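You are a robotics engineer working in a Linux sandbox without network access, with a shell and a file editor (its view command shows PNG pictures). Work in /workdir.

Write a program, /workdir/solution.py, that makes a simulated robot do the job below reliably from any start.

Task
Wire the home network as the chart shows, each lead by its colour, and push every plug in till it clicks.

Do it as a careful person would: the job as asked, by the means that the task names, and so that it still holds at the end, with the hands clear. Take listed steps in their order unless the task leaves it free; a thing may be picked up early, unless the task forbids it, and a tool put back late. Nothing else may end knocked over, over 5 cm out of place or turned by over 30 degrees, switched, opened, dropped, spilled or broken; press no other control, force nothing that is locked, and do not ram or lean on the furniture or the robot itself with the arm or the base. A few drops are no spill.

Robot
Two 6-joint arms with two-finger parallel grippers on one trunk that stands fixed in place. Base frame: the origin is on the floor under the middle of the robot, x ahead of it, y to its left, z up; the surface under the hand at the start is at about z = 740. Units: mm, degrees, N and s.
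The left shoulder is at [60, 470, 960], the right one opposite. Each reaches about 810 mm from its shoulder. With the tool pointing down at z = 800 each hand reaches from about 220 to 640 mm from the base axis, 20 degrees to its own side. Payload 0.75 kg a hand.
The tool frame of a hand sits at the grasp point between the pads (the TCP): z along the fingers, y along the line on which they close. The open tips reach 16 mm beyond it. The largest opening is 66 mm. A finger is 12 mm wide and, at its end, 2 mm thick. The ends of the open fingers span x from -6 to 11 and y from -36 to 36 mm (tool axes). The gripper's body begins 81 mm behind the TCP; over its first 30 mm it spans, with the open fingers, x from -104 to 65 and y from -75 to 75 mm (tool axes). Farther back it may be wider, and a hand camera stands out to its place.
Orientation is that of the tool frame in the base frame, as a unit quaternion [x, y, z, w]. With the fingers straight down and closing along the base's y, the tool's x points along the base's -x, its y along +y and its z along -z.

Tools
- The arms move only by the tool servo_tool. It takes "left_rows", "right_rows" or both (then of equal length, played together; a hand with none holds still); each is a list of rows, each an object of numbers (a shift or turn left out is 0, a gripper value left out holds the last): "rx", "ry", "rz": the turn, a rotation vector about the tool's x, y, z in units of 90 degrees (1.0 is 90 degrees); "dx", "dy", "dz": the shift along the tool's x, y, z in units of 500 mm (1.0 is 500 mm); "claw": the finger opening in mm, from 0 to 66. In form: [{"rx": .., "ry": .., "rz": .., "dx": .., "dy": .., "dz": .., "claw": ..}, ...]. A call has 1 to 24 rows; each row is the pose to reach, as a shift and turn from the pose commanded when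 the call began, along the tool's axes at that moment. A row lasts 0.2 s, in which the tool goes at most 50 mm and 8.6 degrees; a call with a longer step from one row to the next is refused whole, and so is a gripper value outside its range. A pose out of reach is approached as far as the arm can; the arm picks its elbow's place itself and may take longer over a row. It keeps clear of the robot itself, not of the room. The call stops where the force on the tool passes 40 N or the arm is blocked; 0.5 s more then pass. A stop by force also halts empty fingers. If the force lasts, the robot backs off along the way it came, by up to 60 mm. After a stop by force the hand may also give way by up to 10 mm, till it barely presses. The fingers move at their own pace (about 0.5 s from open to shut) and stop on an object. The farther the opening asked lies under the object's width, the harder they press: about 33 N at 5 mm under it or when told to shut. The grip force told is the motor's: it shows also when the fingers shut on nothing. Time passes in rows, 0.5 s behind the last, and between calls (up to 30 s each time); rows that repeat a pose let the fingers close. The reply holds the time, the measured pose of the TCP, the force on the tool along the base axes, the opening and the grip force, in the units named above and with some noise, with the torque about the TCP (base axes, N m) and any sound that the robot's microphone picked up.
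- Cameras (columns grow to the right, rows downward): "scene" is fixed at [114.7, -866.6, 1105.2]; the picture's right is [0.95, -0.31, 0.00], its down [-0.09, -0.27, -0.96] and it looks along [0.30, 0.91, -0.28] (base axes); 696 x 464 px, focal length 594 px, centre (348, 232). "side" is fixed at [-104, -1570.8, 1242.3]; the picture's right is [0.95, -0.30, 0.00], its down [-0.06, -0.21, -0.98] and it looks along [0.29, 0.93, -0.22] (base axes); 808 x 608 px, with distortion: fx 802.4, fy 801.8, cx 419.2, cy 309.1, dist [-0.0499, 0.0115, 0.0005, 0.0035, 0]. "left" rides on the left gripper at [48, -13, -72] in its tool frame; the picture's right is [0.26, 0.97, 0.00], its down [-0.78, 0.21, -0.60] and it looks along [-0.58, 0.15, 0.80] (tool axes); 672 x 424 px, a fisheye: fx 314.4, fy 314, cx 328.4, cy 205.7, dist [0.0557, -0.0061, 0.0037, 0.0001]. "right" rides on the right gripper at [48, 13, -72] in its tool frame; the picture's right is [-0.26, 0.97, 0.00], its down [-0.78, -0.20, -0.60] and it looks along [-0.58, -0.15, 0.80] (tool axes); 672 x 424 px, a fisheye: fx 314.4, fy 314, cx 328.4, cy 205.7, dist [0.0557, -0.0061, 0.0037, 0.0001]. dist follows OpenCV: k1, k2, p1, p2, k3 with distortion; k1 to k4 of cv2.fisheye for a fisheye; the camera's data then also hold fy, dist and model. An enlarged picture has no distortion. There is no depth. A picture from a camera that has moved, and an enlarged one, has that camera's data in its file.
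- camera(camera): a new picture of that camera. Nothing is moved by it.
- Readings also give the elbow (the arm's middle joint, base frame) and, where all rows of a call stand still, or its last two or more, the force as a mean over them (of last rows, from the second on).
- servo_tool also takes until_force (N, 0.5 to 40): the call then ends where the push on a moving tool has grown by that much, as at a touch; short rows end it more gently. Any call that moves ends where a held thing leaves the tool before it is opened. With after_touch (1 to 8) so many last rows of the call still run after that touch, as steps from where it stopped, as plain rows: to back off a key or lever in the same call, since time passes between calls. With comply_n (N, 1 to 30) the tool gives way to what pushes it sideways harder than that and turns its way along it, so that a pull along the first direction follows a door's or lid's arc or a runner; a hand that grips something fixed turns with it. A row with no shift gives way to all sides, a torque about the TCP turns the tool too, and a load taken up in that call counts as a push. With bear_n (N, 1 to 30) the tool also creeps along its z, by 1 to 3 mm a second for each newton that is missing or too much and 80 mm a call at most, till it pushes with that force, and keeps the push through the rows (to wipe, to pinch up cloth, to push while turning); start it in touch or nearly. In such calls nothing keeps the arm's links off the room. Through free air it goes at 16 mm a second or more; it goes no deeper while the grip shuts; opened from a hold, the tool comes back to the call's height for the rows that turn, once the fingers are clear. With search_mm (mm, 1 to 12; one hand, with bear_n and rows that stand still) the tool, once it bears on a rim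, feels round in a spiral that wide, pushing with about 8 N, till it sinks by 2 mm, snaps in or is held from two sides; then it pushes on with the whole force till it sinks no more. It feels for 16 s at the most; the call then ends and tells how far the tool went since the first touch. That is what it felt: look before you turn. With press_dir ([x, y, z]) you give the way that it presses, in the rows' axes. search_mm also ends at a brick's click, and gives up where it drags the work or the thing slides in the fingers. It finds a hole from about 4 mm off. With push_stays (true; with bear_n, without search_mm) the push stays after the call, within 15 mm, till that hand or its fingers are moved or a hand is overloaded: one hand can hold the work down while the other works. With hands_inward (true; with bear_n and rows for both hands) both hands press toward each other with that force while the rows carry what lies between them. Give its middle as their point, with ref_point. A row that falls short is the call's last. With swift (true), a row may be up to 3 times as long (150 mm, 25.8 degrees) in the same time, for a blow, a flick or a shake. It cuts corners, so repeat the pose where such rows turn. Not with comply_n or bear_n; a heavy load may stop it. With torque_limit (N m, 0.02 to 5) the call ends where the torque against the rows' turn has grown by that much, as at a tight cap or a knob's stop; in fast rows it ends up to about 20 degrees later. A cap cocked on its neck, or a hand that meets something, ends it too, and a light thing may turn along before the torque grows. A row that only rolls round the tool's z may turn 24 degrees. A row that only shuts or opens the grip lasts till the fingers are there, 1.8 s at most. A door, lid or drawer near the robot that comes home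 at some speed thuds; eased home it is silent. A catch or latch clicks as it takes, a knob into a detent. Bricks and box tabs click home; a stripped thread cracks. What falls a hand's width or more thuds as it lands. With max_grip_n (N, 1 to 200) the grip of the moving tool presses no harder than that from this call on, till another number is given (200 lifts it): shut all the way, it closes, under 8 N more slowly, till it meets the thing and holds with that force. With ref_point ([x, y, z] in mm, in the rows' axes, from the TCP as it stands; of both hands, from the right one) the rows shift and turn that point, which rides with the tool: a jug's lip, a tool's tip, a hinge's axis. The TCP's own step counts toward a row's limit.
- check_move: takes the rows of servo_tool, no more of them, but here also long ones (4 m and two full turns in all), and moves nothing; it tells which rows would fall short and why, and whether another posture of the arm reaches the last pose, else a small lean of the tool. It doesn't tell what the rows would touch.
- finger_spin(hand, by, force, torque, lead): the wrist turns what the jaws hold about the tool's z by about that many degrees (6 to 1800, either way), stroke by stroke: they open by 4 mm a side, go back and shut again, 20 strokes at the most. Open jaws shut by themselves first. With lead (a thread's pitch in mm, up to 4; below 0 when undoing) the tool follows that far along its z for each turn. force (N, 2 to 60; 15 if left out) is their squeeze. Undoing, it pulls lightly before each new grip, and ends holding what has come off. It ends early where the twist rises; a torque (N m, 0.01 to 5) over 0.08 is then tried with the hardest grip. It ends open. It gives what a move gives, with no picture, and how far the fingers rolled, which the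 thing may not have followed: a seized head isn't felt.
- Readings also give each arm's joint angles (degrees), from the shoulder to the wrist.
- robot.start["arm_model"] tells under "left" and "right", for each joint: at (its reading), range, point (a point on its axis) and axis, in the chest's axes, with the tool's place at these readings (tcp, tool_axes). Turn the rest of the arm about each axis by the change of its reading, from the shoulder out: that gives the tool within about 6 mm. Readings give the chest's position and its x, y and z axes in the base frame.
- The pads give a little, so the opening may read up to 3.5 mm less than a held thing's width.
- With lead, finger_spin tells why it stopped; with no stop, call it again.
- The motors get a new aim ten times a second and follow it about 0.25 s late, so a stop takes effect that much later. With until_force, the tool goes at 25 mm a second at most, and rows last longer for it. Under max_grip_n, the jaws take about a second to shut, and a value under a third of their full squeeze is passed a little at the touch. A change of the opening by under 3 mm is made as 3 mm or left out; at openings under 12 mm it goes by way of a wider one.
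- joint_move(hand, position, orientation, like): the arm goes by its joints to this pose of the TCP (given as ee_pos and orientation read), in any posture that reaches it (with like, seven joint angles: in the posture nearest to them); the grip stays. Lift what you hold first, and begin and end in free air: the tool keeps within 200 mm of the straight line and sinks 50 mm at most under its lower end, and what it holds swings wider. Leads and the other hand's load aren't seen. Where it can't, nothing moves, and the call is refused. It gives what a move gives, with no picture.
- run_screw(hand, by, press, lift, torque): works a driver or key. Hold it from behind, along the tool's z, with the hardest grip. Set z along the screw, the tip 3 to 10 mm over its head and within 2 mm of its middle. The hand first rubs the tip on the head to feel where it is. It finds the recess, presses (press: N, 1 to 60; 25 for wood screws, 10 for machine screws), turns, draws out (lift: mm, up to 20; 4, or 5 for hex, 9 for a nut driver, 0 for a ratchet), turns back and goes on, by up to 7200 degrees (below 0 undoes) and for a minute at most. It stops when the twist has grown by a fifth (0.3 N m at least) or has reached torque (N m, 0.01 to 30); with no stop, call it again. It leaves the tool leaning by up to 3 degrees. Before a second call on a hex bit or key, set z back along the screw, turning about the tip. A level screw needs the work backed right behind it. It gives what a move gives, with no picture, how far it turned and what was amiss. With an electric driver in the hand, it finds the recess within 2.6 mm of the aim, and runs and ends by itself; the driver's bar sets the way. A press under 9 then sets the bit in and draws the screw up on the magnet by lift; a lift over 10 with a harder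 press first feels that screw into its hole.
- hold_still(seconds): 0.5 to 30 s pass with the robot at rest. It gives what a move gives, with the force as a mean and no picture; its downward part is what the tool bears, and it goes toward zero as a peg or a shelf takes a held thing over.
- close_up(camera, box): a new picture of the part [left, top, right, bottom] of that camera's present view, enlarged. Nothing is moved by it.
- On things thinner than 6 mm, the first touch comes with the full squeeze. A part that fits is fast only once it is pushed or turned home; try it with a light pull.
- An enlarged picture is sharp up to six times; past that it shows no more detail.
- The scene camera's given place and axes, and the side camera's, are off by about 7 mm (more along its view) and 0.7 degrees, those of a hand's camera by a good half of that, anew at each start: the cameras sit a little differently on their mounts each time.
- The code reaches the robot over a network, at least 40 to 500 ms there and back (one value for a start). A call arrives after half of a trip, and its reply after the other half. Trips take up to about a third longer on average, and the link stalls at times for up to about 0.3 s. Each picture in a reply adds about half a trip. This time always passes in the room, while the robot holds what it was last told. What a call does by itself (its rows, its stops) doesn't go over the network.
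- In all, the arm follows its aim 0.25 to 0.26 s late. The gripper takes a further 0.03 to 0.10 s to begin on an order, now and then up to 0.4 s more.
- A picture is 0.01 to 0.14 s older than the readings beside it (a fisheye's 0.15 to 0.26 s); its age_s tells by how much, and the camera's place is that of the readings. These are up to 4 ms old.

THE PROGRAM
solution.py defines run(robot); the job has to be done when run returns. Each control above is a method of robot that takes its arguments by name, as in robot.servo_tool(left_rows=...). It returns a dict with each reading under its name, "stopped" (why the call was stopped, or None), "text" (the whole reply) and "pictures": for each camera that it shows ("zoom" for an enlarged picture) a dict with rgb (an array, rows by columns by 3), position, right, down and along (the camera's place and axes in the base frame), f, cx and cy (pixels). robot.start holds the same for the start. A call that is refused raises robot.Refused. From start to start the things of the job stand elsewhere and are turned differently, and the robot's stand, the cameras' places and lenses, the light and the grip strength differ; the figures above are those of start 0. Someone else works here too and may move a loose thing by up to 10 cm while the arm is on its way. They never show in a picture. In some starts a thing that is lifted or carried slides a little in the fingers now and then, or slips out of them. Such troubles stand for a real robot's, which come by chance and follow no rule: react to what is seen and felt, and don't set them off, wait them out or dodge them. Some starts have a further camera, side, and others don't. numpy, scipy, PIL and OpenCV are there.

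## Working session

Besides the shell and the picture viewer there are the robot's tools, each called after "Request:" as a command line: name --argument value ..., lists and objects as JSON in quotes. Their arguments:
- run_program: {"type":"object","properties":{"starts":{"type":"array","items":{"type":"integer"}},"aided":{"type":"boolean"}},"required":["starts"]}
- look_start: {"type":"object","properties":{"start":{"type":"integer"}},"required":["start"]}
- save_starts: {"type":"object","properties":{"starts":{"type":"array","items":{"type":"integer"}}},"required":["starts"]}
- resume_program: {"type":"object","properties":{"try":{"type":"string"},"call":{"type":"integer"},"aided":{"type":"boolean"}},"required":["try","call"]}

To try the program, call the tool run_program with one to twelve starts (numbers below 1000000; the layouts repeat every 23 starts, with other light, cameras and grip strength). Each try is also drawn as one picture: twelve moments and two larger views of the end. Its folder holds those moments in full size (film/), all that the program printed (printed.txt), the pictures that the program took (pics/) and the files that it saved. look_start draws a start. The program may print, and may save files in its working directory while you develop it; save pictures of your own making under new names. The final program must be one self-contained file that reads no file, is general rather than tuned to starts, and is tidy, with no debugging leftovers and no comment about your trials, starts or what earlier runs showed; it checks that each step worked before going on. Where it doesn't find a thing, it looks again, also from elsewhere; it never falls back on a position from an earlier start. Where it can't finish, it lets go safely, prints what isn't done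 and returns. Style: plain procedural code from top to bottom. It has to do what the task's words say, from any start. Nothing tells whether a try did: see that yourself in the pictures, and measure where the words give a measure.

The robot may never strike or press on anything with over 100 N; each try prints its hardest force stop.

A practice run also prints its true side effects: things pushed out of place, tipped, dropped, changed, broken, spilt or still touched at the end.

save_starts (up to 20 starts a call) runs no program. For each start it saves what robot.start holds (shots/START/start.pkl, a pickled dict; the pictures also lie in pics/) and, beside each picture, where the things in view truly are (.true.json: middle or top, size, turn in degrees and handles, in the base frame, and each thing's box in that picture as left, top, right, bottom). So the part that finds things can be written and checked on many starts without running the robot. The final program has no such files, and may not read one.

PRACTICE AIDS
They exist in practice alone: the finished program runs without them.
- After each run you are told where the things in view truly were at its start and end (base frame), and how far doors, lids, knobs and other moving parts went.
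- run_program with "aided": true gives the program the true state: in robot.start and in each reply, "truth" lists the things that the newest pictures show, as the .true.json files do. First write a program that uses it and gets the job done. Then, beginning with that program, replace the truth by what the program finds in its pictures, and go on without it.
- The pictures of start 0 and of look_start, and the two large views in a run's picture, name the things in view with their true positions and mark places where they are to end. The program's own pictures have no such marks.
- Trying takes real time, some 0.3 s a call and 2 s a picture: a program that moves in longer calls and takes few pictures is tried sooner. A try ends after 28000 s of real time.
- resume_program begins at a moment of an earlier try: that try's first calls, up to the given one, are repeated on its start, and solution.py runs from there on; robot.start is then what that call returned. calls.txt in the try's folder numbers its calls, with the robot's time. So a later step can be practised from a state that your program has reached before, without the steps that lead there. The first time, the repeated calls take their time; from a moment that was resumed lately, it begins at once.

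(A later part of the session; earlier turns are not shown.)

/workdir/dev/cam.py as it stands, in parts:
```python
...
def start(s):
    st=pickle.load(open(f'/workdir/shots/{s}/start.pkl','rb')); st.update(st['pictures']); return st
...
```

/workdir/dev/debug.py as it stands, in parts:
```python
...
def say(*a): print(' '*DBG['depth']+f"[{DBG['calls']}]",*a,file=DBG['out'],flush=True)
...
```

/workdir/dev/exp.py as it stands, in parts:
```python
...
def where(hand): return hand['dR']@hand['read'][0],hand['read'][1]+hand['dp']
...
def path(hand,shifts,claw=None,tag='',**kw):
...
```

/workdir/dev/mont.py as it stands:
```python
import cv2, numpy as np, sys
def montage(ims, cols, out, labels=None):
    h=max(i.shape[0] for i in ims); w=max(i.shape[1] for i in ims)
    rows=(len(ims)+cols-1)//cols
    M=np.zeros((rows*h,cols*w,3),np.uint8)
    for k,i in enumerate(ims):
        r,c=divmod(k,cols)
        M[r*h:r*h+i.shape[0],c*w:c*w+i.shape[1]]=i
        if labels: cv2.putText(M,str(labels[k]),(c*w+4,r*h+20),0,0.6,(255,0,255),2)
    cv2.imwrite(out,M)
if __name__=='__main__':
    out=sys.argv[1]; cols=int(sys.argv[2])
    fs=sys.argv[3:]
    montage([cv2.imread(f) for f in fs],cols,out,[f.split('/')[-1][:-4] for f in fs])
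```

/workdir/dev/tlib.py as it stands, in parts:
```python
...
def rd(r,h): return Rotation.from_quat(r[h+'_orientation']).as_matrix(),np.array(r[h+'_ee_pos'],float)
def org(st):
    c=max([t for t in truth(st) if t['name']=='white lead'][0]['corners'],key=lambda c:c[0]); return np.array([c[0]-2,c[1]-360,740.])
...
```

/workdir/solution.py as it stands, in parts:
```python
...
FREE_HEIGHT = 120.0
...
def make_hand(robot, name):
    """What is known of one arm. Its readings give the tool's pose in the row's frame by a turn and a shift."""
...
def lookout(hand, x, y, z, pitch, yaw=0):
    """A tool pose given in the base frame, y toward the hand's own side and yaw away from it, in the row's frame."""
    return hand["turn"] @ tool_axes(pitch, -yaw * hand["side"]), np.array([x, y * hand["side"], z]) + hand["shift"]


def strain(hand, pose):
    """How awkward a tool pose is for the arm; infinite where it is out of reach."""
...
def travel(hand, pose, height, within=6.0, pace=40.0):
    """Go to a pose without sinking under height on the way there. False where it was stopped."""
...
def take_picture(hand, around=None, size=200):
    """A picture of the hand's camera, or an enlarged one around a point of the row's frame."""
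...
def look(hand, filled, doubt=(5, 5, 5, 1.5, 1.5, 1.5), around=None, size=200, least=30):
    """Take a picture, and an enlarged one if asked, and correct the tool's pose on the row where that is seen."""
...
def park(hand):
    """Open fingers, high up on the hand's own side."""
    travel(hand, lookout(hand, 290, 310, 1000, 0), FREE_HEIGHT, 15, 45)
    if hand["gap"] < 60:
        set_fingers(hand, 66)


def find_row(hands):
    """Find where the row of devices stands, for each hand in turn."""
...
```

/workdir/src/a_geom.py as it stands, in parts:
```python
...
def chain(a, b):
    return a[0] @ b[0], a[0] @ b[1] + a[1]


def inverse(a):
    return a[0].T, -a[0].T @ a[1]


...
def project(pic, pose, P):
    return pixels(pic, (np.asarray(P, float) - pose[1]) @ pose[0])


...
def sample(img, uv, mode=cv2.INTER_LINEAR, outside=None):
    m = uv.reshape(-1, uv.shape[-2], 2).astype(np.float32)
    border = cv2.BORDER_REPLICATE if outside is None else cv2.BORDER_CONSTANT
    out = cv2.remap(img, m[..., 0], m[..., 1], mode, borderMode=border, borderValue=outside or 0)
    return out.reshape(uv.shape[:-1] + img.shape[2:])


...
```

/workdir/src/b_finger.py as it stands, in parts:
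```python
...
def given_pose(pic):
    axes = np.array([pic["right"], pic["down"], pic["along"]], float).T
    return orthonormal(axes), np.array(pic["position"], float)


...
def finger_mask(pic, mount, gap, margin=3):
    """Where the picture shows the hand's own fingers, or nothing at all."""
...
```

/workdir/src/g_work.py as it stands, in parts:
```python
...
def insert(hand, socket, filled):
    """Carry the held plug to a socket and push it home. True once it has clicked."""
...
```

```bash
cd /workdir && python3 dev/sum.py 014 && grep -A4 "> view_seat" runs/014_start7/log.txt | grep -E "view_seat|look" | head -5; grep -E "view_seat|look pic|push_again|heard|close_on" runs/014_start7/log.txt | tail -62 | cut -c1-150
```

```text
014_start1: bB(-55,-100)[1.3] yB(-55,120) gA(-105,-80)[0.9] yA(-105,40) gA(-105,-60) gB(-55,0)[1.5] bA! rB! rA! rim UNFIT@392 INS@392 gA! gB! yB(-105,40) yB! bB(-80,20)[0.8] yA![2.9] UNFIT@672 INS@672 rA![2.0] bB![2.2] GRIP@757 wB![1.2] bB![3.4] GRIP@852 yA(-105,40)[5.0] GRIP@880 bB![4.1] rim rim rim UNFIT@976 INS@976 EMPTY@1014 AGAIN4@1025 STOP@1037 bA! GRIP@1083 CLOSE[bA] bB(-105,80)[5.0] GRIP@1156 CLOSE[] bA(-55,-200)[5.8] STOP@1217 GRIP@1217 CLOSE[] bA(-55,-200)[6.2] STOP@1289 GRIP@1289 CLOSE[bA] bB(-80,40)[3.9] GRIP@1358 CLOSE[bA] bB(-80,40)[5.0] GRIP@1427 CLOSE[bA] bB(-80,40)[6.0] GRIP@1495 CLOSE[bA] yA(-105,60)[9.4] CORD@1564 CLOSE[bA] yA(-105,40)[8.8] CORD@1642 AGAIN5@1689 CLOSE[bA] bB(-80,40)[7.1] GRIP@1766 CLOSE[] bA(-55,-200)[8.6] STOP@1836 GRIP@1836 CLOSE[] bA(-55,-180)[10.7] STOP@1895 HOVER@1895 CLOSE[bA] bB![9.9] GRIP@1958 CLOSE[bA] yA(-105,60)[10.8] CORD@2025 CLOSE[bA] bB(-105,40)[8.8] GRIP@2099 CLOSE[bA] yA(-105,60)[12.0] STOP@2172 PUT@2172 CLOSE[bA] yA(-105,60)[10.4] STOP@2253 PUT@2253 CLOSE[bA] yA(-105,40)[10.6] CORD@2326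 STOP@2328 PUT@2328 AGAIN5@2378 CLOSE[bA] bB(-105,40)[10.0] GRIP@2459 CLOSE[bA] bB(-105,40)[10.8] GRIP@2528 CLOSE[bA] bB(-80,40)[11.7] GRIP@2597 CLOSE[bA] bB(-105,40)[12.9] GRIP@2669 CLOSE[bA] yA(-105,60)[13.3] STOP@2741 PUT@2741 CLOSE[bA] yA![9.3] | calls 2818 cpu 802
014_start2: bB(-105,-140) gB(-55,140) yB! wB![0.8] gA(-155,-80) yA![0.9] gA(-130,-80)[0.6] rB(-105,0) gB![1.1] UNFIT@341 INS@341 gA! bA(-55,-220) rB(-105,0) bB(-155,-60)[1.0] rA(-55,-140) rB! rim rim rA! bA(-55,-240)[0.9] gB(-130,-80)[3.2] bA![1.1] gB(-80,-20)[3.9] bB(-155,0)[5.6] bB![1.1] rim STOP@906 STOP@907 rim rim UNFIT@927 INS@927 bB![1.1] STOP@977 gB(-55,-40)[5.8] gB![3.6] rim rim | calls 1120 cpu 191
014_start7: wB! gB(-55,120) yB! gA(-130,-100)[0.9] yA! bB(-55,0) bA! bB! gB! gA! rA(-55,-120)[1.8] rB![2.5] rim rA![0.6] AGAIN5@622 AGAIN5@648 AGAIN6@680 AGAIN6@706 | calls 738 cpu 104
 [550] > view_seat right 5 red [0,1,2,6,3,4,7,5]
  [554] look pic 139 right True (133, 0.84) [-469.8  -42.  -740.3] [-1.6  0.4 -1. ]
[598] > view_seat left 0 white [0,1,2,6,3,4,7,5,8]
 [601] look pic 149 left True (78, 0.87) [-473.6  -35.5 -740.5] [ 2.2 -0.8 -1.1]
[601] > view_seat left 1 yellow [0,1,2,6,3,4,7,5,8]
   [560] look pic 141 right True (40, 0.85) [-469.8  -41.2 -741.4] [-1.8  0.6 -0.8]
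  [568] < close_on True
  [575] look pic 145 right False (24, 0.63) [-469.8  -41.2 -741.4] [-1.8  0.6 -0.8]
  [579] look pic 147 right True (51, 0.8) [-472.   -38.7 -741.9] [-1.2  0.9 -0.7]
   [591] . r d [0. 0. 0.] at [ -10.4 -386.2   44.4] nose [  13.9 -386.1   31.4] [0.3 2.3 0.1] F [-19.9  -2.9   5.5] gap 13.9 {'bear_n': 18, 'comply_n'
[598] > view_seat left 0 white [0,1,2,6,3,4,7,5,8]
 [601] look pic 149 left True (78, 0.87) [-473.6  -35.5 -740.5] [ 2.2 -0.8 -1.1]
[601] < view_seat <[-12.2 239.8  33.1] [ 0.7 -1.4  0.8]>
[601] > view_seat left 1 yellow [0,1,2,6,3,4,7,5,8]
 [604] look pic 151 left True (91, 0.85) [-472.5  -35.3 -738.8] [ 2.  -0.6 -1.1]
[604] < view_seat <[-11.5 180.   32.7] [ 1.4 -0.6  0.2]>
[604] > view_seat left 2 yellow [0,1,2,6,3,4,7,5,8]
 [607] look pic 153 left True (120, 0.93) [-472.1  -34.5 -739.5] [ 2.  -1.2 -0.9]
[607] < view_seat <[-11.7  75.3  32.9] [ 1.2 -0.1  0.4]>
[607] > view_seat left 3 blue [0,1,2,6,3,4,7,5,8]
 [610] look pic 155 left True (117, 0.91) [-472.5  -33.6 -739. ] [ 1.7 -1.3 -0.7]
[610] < view_seat <[-12.3  25.3  33.1] [-0.9 -0.9  1.5]>
[610] > view_seat left 4 green [0,1,2,6,3,4,7,5,8]
 [613] look pic 157 left True (113, 0.86) [-473.   -33.6 -738.9] [ 1.8 -1.4 -0.4]
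[613] < view_seat <[-12.1 -25.   33.1] [-0.5 -0.6  1.7]>
[614] > view_seat right 5 red [0,1,2,6,3,4,7,5,8]
 [618] look pic 159 right False (51, 0.35) [-472.   -38.7 -741.9] [-1.2  0.9 -0.7]
 [622] look pic 161 right False (49, 0.36) [-472.   -38.7 -741.9] [-1.2  0.9 -0.7]
[622] < view_seat <[-15.9 -71.8  32.7] [0.2 2.4 2.5]>
[622] > push_again right 5 red <[-15.9 -71.8  32.7] [0.2 2.4 2.5]>
 [631] < close_on True
[641] < push_again None
[641] > view_seat right 5 red [0,1,2,6,3,4,7,5,8]
 [645] look pic 164 right False (47, 0.32) [-472.   -38.7 -741.9] [-1.2  0.9 -0.7]
 [648] look pic 166 right False (55, 0.36) [-472.   -38.7 -741.9] [-1.2  0.9 -0.7]
[648] < view_seat <[-15.6 -71.8  32.7] [-1.8  1.5  1.1]>
[648] > push_again right 5 red <[-15.6 -71.8  32.7] [-1.8  1.5  1.1]>
 [657] < close_on True
[667] < push_again None
[667] > view_seat right 5 red [0,1,2,6,3,4,7,5,8]
 [671] look pic 169 right False (47, 0.33) [-472.   -38.7 -741.9] [-1.2  0.9 -0.7]
 [674] look pic 171 right False (59, 0.39) [-472.   -38.7 -741.9] [-1.2  0.9 -0.7]
[674] < view_seat <[-15.8 -71.5  32.6] [-2.   1.2  0.6]>
[674] > view_seat right 6 blue [0,1,2,6,3,4,7,5,8]
 [677] look pic 173 right False (43, 0.39) [-472.   -38.7 -741.9] [-1.2  0.9 -0.7]
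 [680] look pic 175 right False (56, 0.47) [-472.   -38.7 -741.9] [-1.2  0.9 -0.7]
[680] < view_seat <[ -15.9 -177.1   32.7] [-0.1  2.1  2. ]>
[680] > push_again right 6 blue <[ -15.9 -177.1   32.7] [-0.1  2.1  2. ]>
 [689] < close_on True
[699] < push_again None
[699] > view_seat right 6 blue [0,1,2,6,3,4,7,5,8]
 [703] look pic 178 right False (51, 0.44) [-472.   -38.7 -741.9] [-1.2  0.9 -0.7]
 [706] look pic 180 right False (57, 0.48) [-472.   -38.7 -741.9] [-1.2  0.9 -0.7]
[706] < view_seat <[ -15.3 -176.8   32.8] [-2.1  0.5  0.3]>
[706] > push_again right 6 blue <[ -15.3 -176.8   32.8] [-2.1  0.5  0.3]>
 [714] < close_on True
[724] < push_again None
[724] > view_seat right 6 blue [0,1,2,6,3,4,7,5,8]
 [727] look pic 183 right False (50, 0.43) [-472.   -38.7 -741.9] [-1.2  0.9 -0.7]
 [730] look pic 185 right False (63, 0.53) [-472.   -38.7 -741.9] [-1.2  0.9 -0.7]
[730] < view_seat <[ -14.9 -176.8   32.9] [-1.8 -0.1  0.5]>
[730] > view_seat right 7 green [0,1,2,6,3,4,7,5,8]
 [733] look pic 187 right True (85, 0.88) [-471.1  -40.2 -740.8] [-1.5  0.7 -1. ]
[733] < view_seat <[ -11.8 -285.3   32.9] [-0.4  0.1  0.9]>
[733] > view_seat right 8 red [0,1,2,6,3,4,7,5,8]
 [736] look pic 189 right True (48, 0.71) [-474.6  -36.9 -737.9] [-2.   0.7 -0.5]
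[736] < view_seat <[  -9.4 -385.    33.2] [-0.3 -1.3 -2.2]>
```

```bash
cd /workdir && awk '/^\[10[0-9][0-9]\]/{exit} {print}' runs/014_start1/log.txt | grep -E "\] stock|  plug|\] plan|> put_down|> pick_up" | sed -E 's/TRUE/T/; s/ +/ /g' | awk '/stock/{printf "\n%s ",$1; next} / plug /{printf "%s%s ",$3,gensub(/.*@\[ ?([-0-9]+)\.[0-9]* +([-0-9]+)\.[0-9]* +([0-9]+)\.[0-9]* *\] h([-0-9]+).*/,"(\\1,\\2,h\\4)",1); next} /plan/{printf "\n   plan %s %s %s",$3,$4,$5; next} /pick_up/{printf " | %s %s",$4,$(NF-2); next} {printf " put"}' | cut -c1-260
```

```text
[22] wB(-37,249,h1) yB(-49,117,h-19) yA(-81,12,h-20) bB(-144,-291,h14) bA(-118,-399,h14) gB(-126,175,h2) gA(-123,66,h-0) rB(-89,-133,h-14) rA(-114,-239,h-13) 
   plan bB(-55,-100)[1.3] gA(-105,-80)[0.7] bA![2.6] | right 10 put
[60] wB(-41,264,h-2) yB(-50,118,h-19) yA(-81,12,h-20) bB(-49,-102,h37) bA(-104,-397,h-56) gB(-126,175,h2) gA(-123,66,h1) rB(-91,-136,h-14) rA(-114,-239,h-12) 
   plan yB(-55,120) bA! bB(-130,-40) | left 20 put
[95] wB(-56,256,h-2) yB(-53,120,h-12) yA(-81,12,h-17) bB(-49,-103,h38) bA(-104,-397,h-56) gB(-126,175,h2) gA(-123,66,h-0) rB(-90,-135,h-14) rA(-114,-239,h-13) 
   plan gA(-105,-80)[0.9] bA! bB(-105,60) | left 40 put
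[133] wB(-37,242,h2) yB(-81,103,h13) yA(-77,-5,h15) bB(-49,-103,h36) bA(-105,-397,h-56) gB(-118,172,h33) gA(-106,-81,h-29) rB(-90,-135,h-14) rA(-114,-239,h-13) 
   plan yA(-105,40) bA! gB(-105,-20) | right 30 put
[171] wB(-41,263,h2) yB(-99,102,h-6) yA(-103,39,h12) bB(-49,-103,h38) bA(-105,-397,h-56) gB(-115,174,h16) gA(-130,-28,h-23) rB(-90,-136,h-15) rA(-114,-239,h-13) 
   plan gA(-105,-60) bA! gB(-55,0) | right 20 put
[209] wB(-41,265,h-1) yB(-100,102,h-6) yA(-106,38,h15) bB(-49,-102,h37) bA(-104,-397,h-56) gB(-113,172,h24) gA(-105,-58,h-24) rB(-91,-136,h-15) rA(-114,-239,h-13) 
   plan gB(-55,0)[1.5] bA! rA! | left 40 put
[244] wB(-30,243,h4) yB(-91,76,h-2) yA(-108,47,h24) bB(-49,-102,h38) bA(-105,-397,h-56) gB(-62,-8,h-30) gA(-105,-59,h-20) rB(-90,-135,h-14) rA(-114,-239,h-13) 
   plan bA! rA! gA! | right 25
[294] wB(-42,264,h0) yB(-91,77,h-1) yA(-107,48,h26) bB(-38,-117,h-15) gB(-62,-8,h-31) gA(-105,-59,h-19) rB(-90,-135,h-15) rA(-114,-240,h-13) 
   plan rB! rA! gA! | right 25
[348] wB(-44,264,h-1) yB(-92,77,h-0) yA(-106,48,h18) bB(-24,-101,h-27) gB(-62,-8,h-31) gA(-105,-59,h-21) rA(-112,-239,h-29) 
   plan rA! gB(-80,0) yB! | right 20 put
[413] wB(-44,265,h-1) yB(-92,77,h-0) yA(-107,47,h26) bB(-27,-99,h-8) gB(-62,-8,h-31) gA(-106,-59,h-20) rA(-57,-344,h-38) 
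   plan gA! wB! yB! | right 20
[460] wB(-41,264,h-2) yB(-117,11,h71) yA(-146,-31,h66) bB(-25,-100,h18) gB(-87,-25,h30) rA(-57,-344,h-38) 
   plan gB! yB(-105,40) wB! | right 30
[513] wB(-44,264,h-1) yB(-131,4,h49) yA(-134,-40,h95) bB(-26,-102,h16) rA(-56,-341,h-37) 
   plan yB(-105,40) wB! yB! | right 25 put
[552] wB(-46,265,h-1) yB(-97,40,h16) yA(-66,-63,h16) bB(-27,-102,h15) rA(-56,-337,h-35) 
   plan yB! rA! yA(-105,40)[1.8] | left 25
[603] wB(-51,252,h1) yA(-74,-89,h-47) bB(-27,-103,h14) rA(-56,-336,h-35) 
   plan bB(-80,20)[0.8] yA![2.6] wB! | right 20 put
[646] wB(-43,264,h1) yA(-80,-94,h-60) bB(-56,30,h53) rA(-35,-299,h-33) 
   plan yA![2.9] bB(-105,20) rA![2.3] | left 40 put
[693] wB(-291,-357,h-90) yA(-50,69,h13) bB(-73,91,h81) rA(-108,-87,h-34) 
   plan rA![2.0] bB(-55,20)[1.1] yA(-105,40) | right 20
[740] wB(-41,264,h2) yA(-102,-131,h-65) bB(-23,9,h80) 
   plan bB![2.2] wB! yA(-130,60)[3.2] | right 40
[773] wB(-41,264,h1) yA(-102,-130,h-65) bB(-22,8,h77) 
   plan wB![1.2] bB![1.9] yA(-130,60)[3.1] | left 20
[830] yA(-103,-131,h-65) bB(-22,9,h78) 
   plan bB![3.4] yA(-130,60)[3.2] yA! | right 40
[869] yA(-103,-131,h-64) bB(-48,11,h92) 
   plan yA(-105,40)[5.0] bB(-130,0)[0.7] yA! | right 40
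[896] yA(-102,-132,h-65) bB(-48,10,h92) 
   plan bB![4.1] yA(-130,60)[3.2] yA! | right 40 put
```

View /workdir/runs/014_start1/film.png

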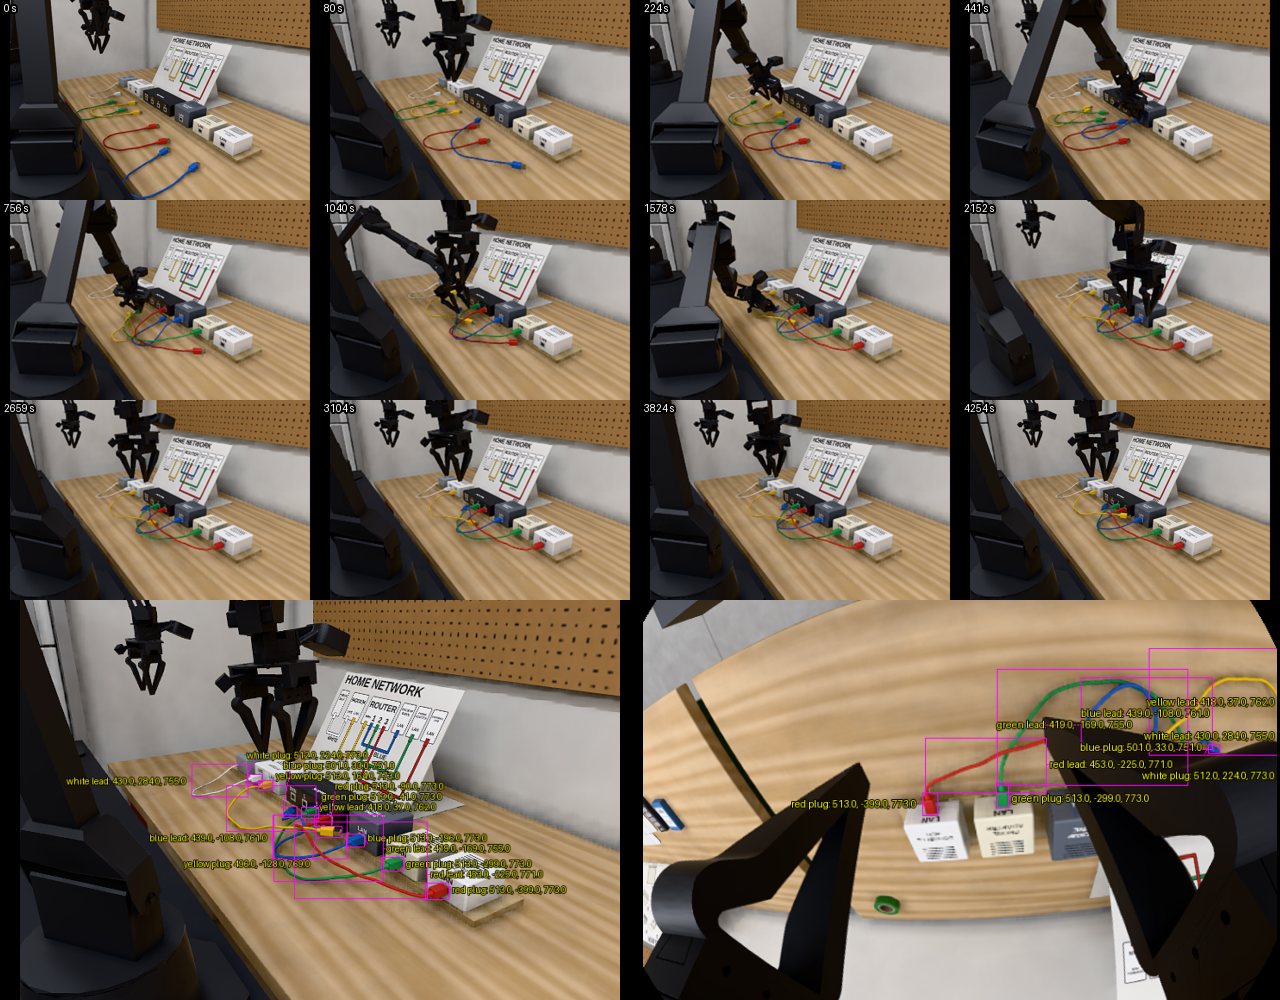

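```bash
cd /workdir && cat > /tmp/t3.py <<'EOF'
import sys; sys.path.insert(0,'/workdir/dev')
from tlib import *
ims=[];lab=[]
for s in range(23):
    S=start(s); O=org(s)
    x=np.arange(10,-340,-1.25); y=np.arange(340,-330,-1.25)
    G=np.stack(np.broadcast_arrays(x[:,None],y[None],4.0),-1)+O
    out=[]
    for h in('left','right'):
        pic=S['pictures'][h]; c=given_pose(pic); uv=project(pic,c,G)
        m=finger_mask(pic,chain(inverse(rd(S,h)),c),66,6)
        ok=sample((~m).astype(np.uint8),uv,cv2.INTER_NEAREST,0)>0
        out.append((sample(pic['rgb'],uv,cv2.INTER_CUBIC),ok/np.linalg.norm(G-c[1],axis=2)))
    im=np.where((out[0][1]>=out[1][1])[...,None],out[0][0],out[1][0])
    ims.append(im[:,:,::-1].copy()); lab.append(str(s))
montage(ims[:12],3,'/workdir/viz/a.png',lab[:12]); montage(ims[12:],3,'/workdir/viz/b.png',lab[12:])
EOF
python3 /tmp/t3.py
```

```text
(no output)
```

View /workdir/viz/a.png

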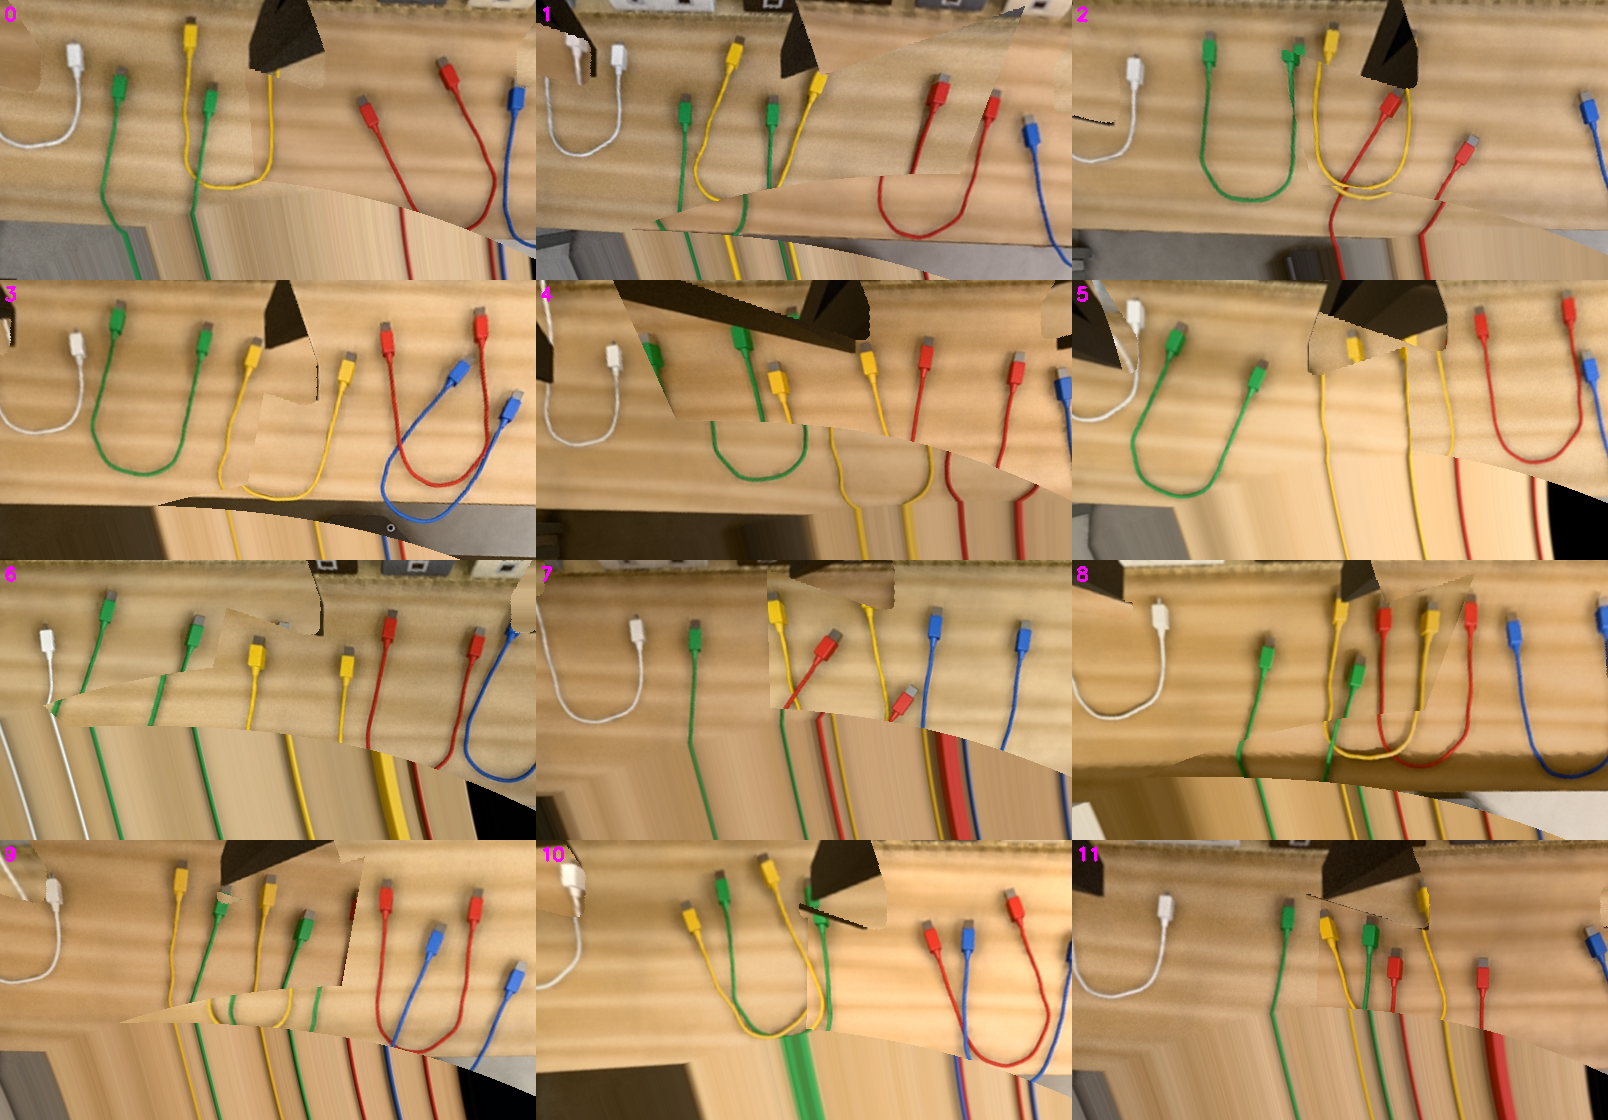

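View /workdir/viz/b.png

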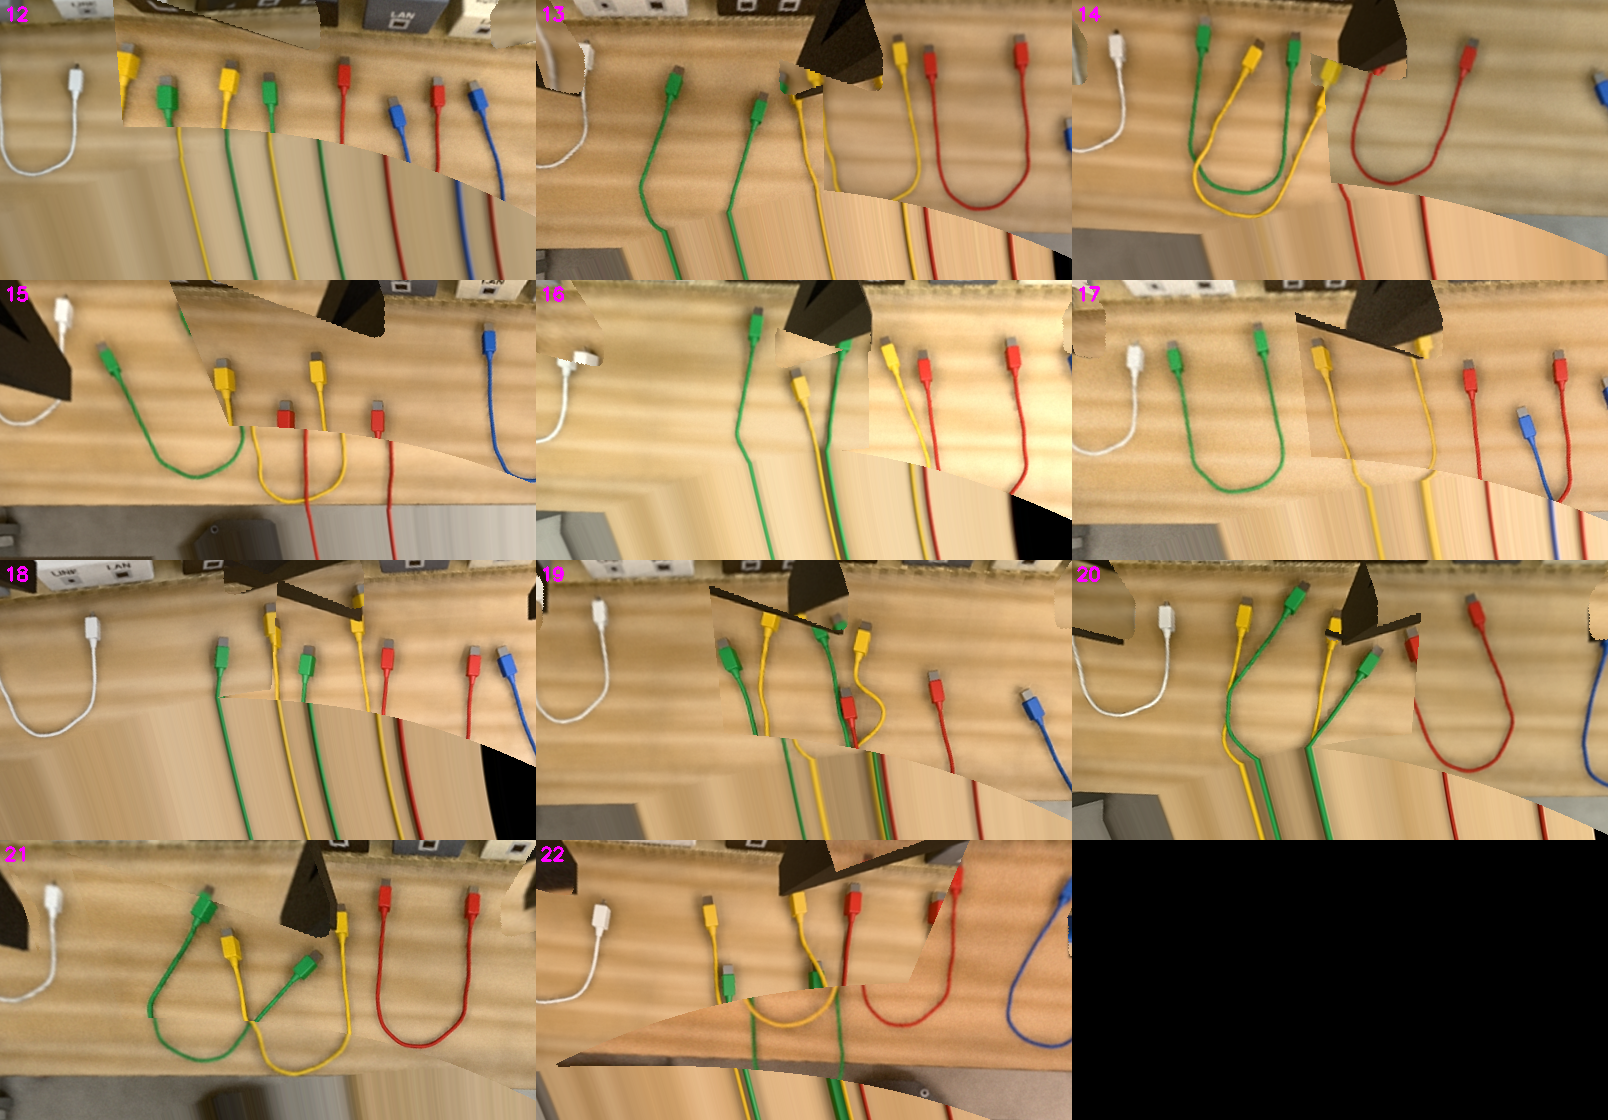

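```bash
cd /workdir && cp solution.py /tmp/sol014.py && cat src/[a-z]_*.py > solution.py && cat >> solution.py <<'EOF'


def run(robot):
    hands = [make_hand(robot, "right"), make_hand(robot, "left")]
    find_row(hands)
    for hand in hands:
        for place in [(300, 310, 1000, -12), (300, 50, 1000, -12)]:
            pose = lookout(hand, *place)
            say(place, strain(hand, pose))
            travel(hand, pose, FREE_HEIGHT, 15, 45)
            look(hand, [], (6, 6, 6, 1.5, 1.5, 1.5), least=60)
        take_picture(hand, np.array([-200.0, 50 * hand["side"] + hand["shift"][1], 0]), 330)
        park(hand)
EOF
cat dev/debug.py >> solution.py; python3 -m py_compile solution.py; df -h /workdir | tail -1; du -sh runs
```

```text
/dev/vda        252G  4.5G   77G   6% /
2.4G	runs
```

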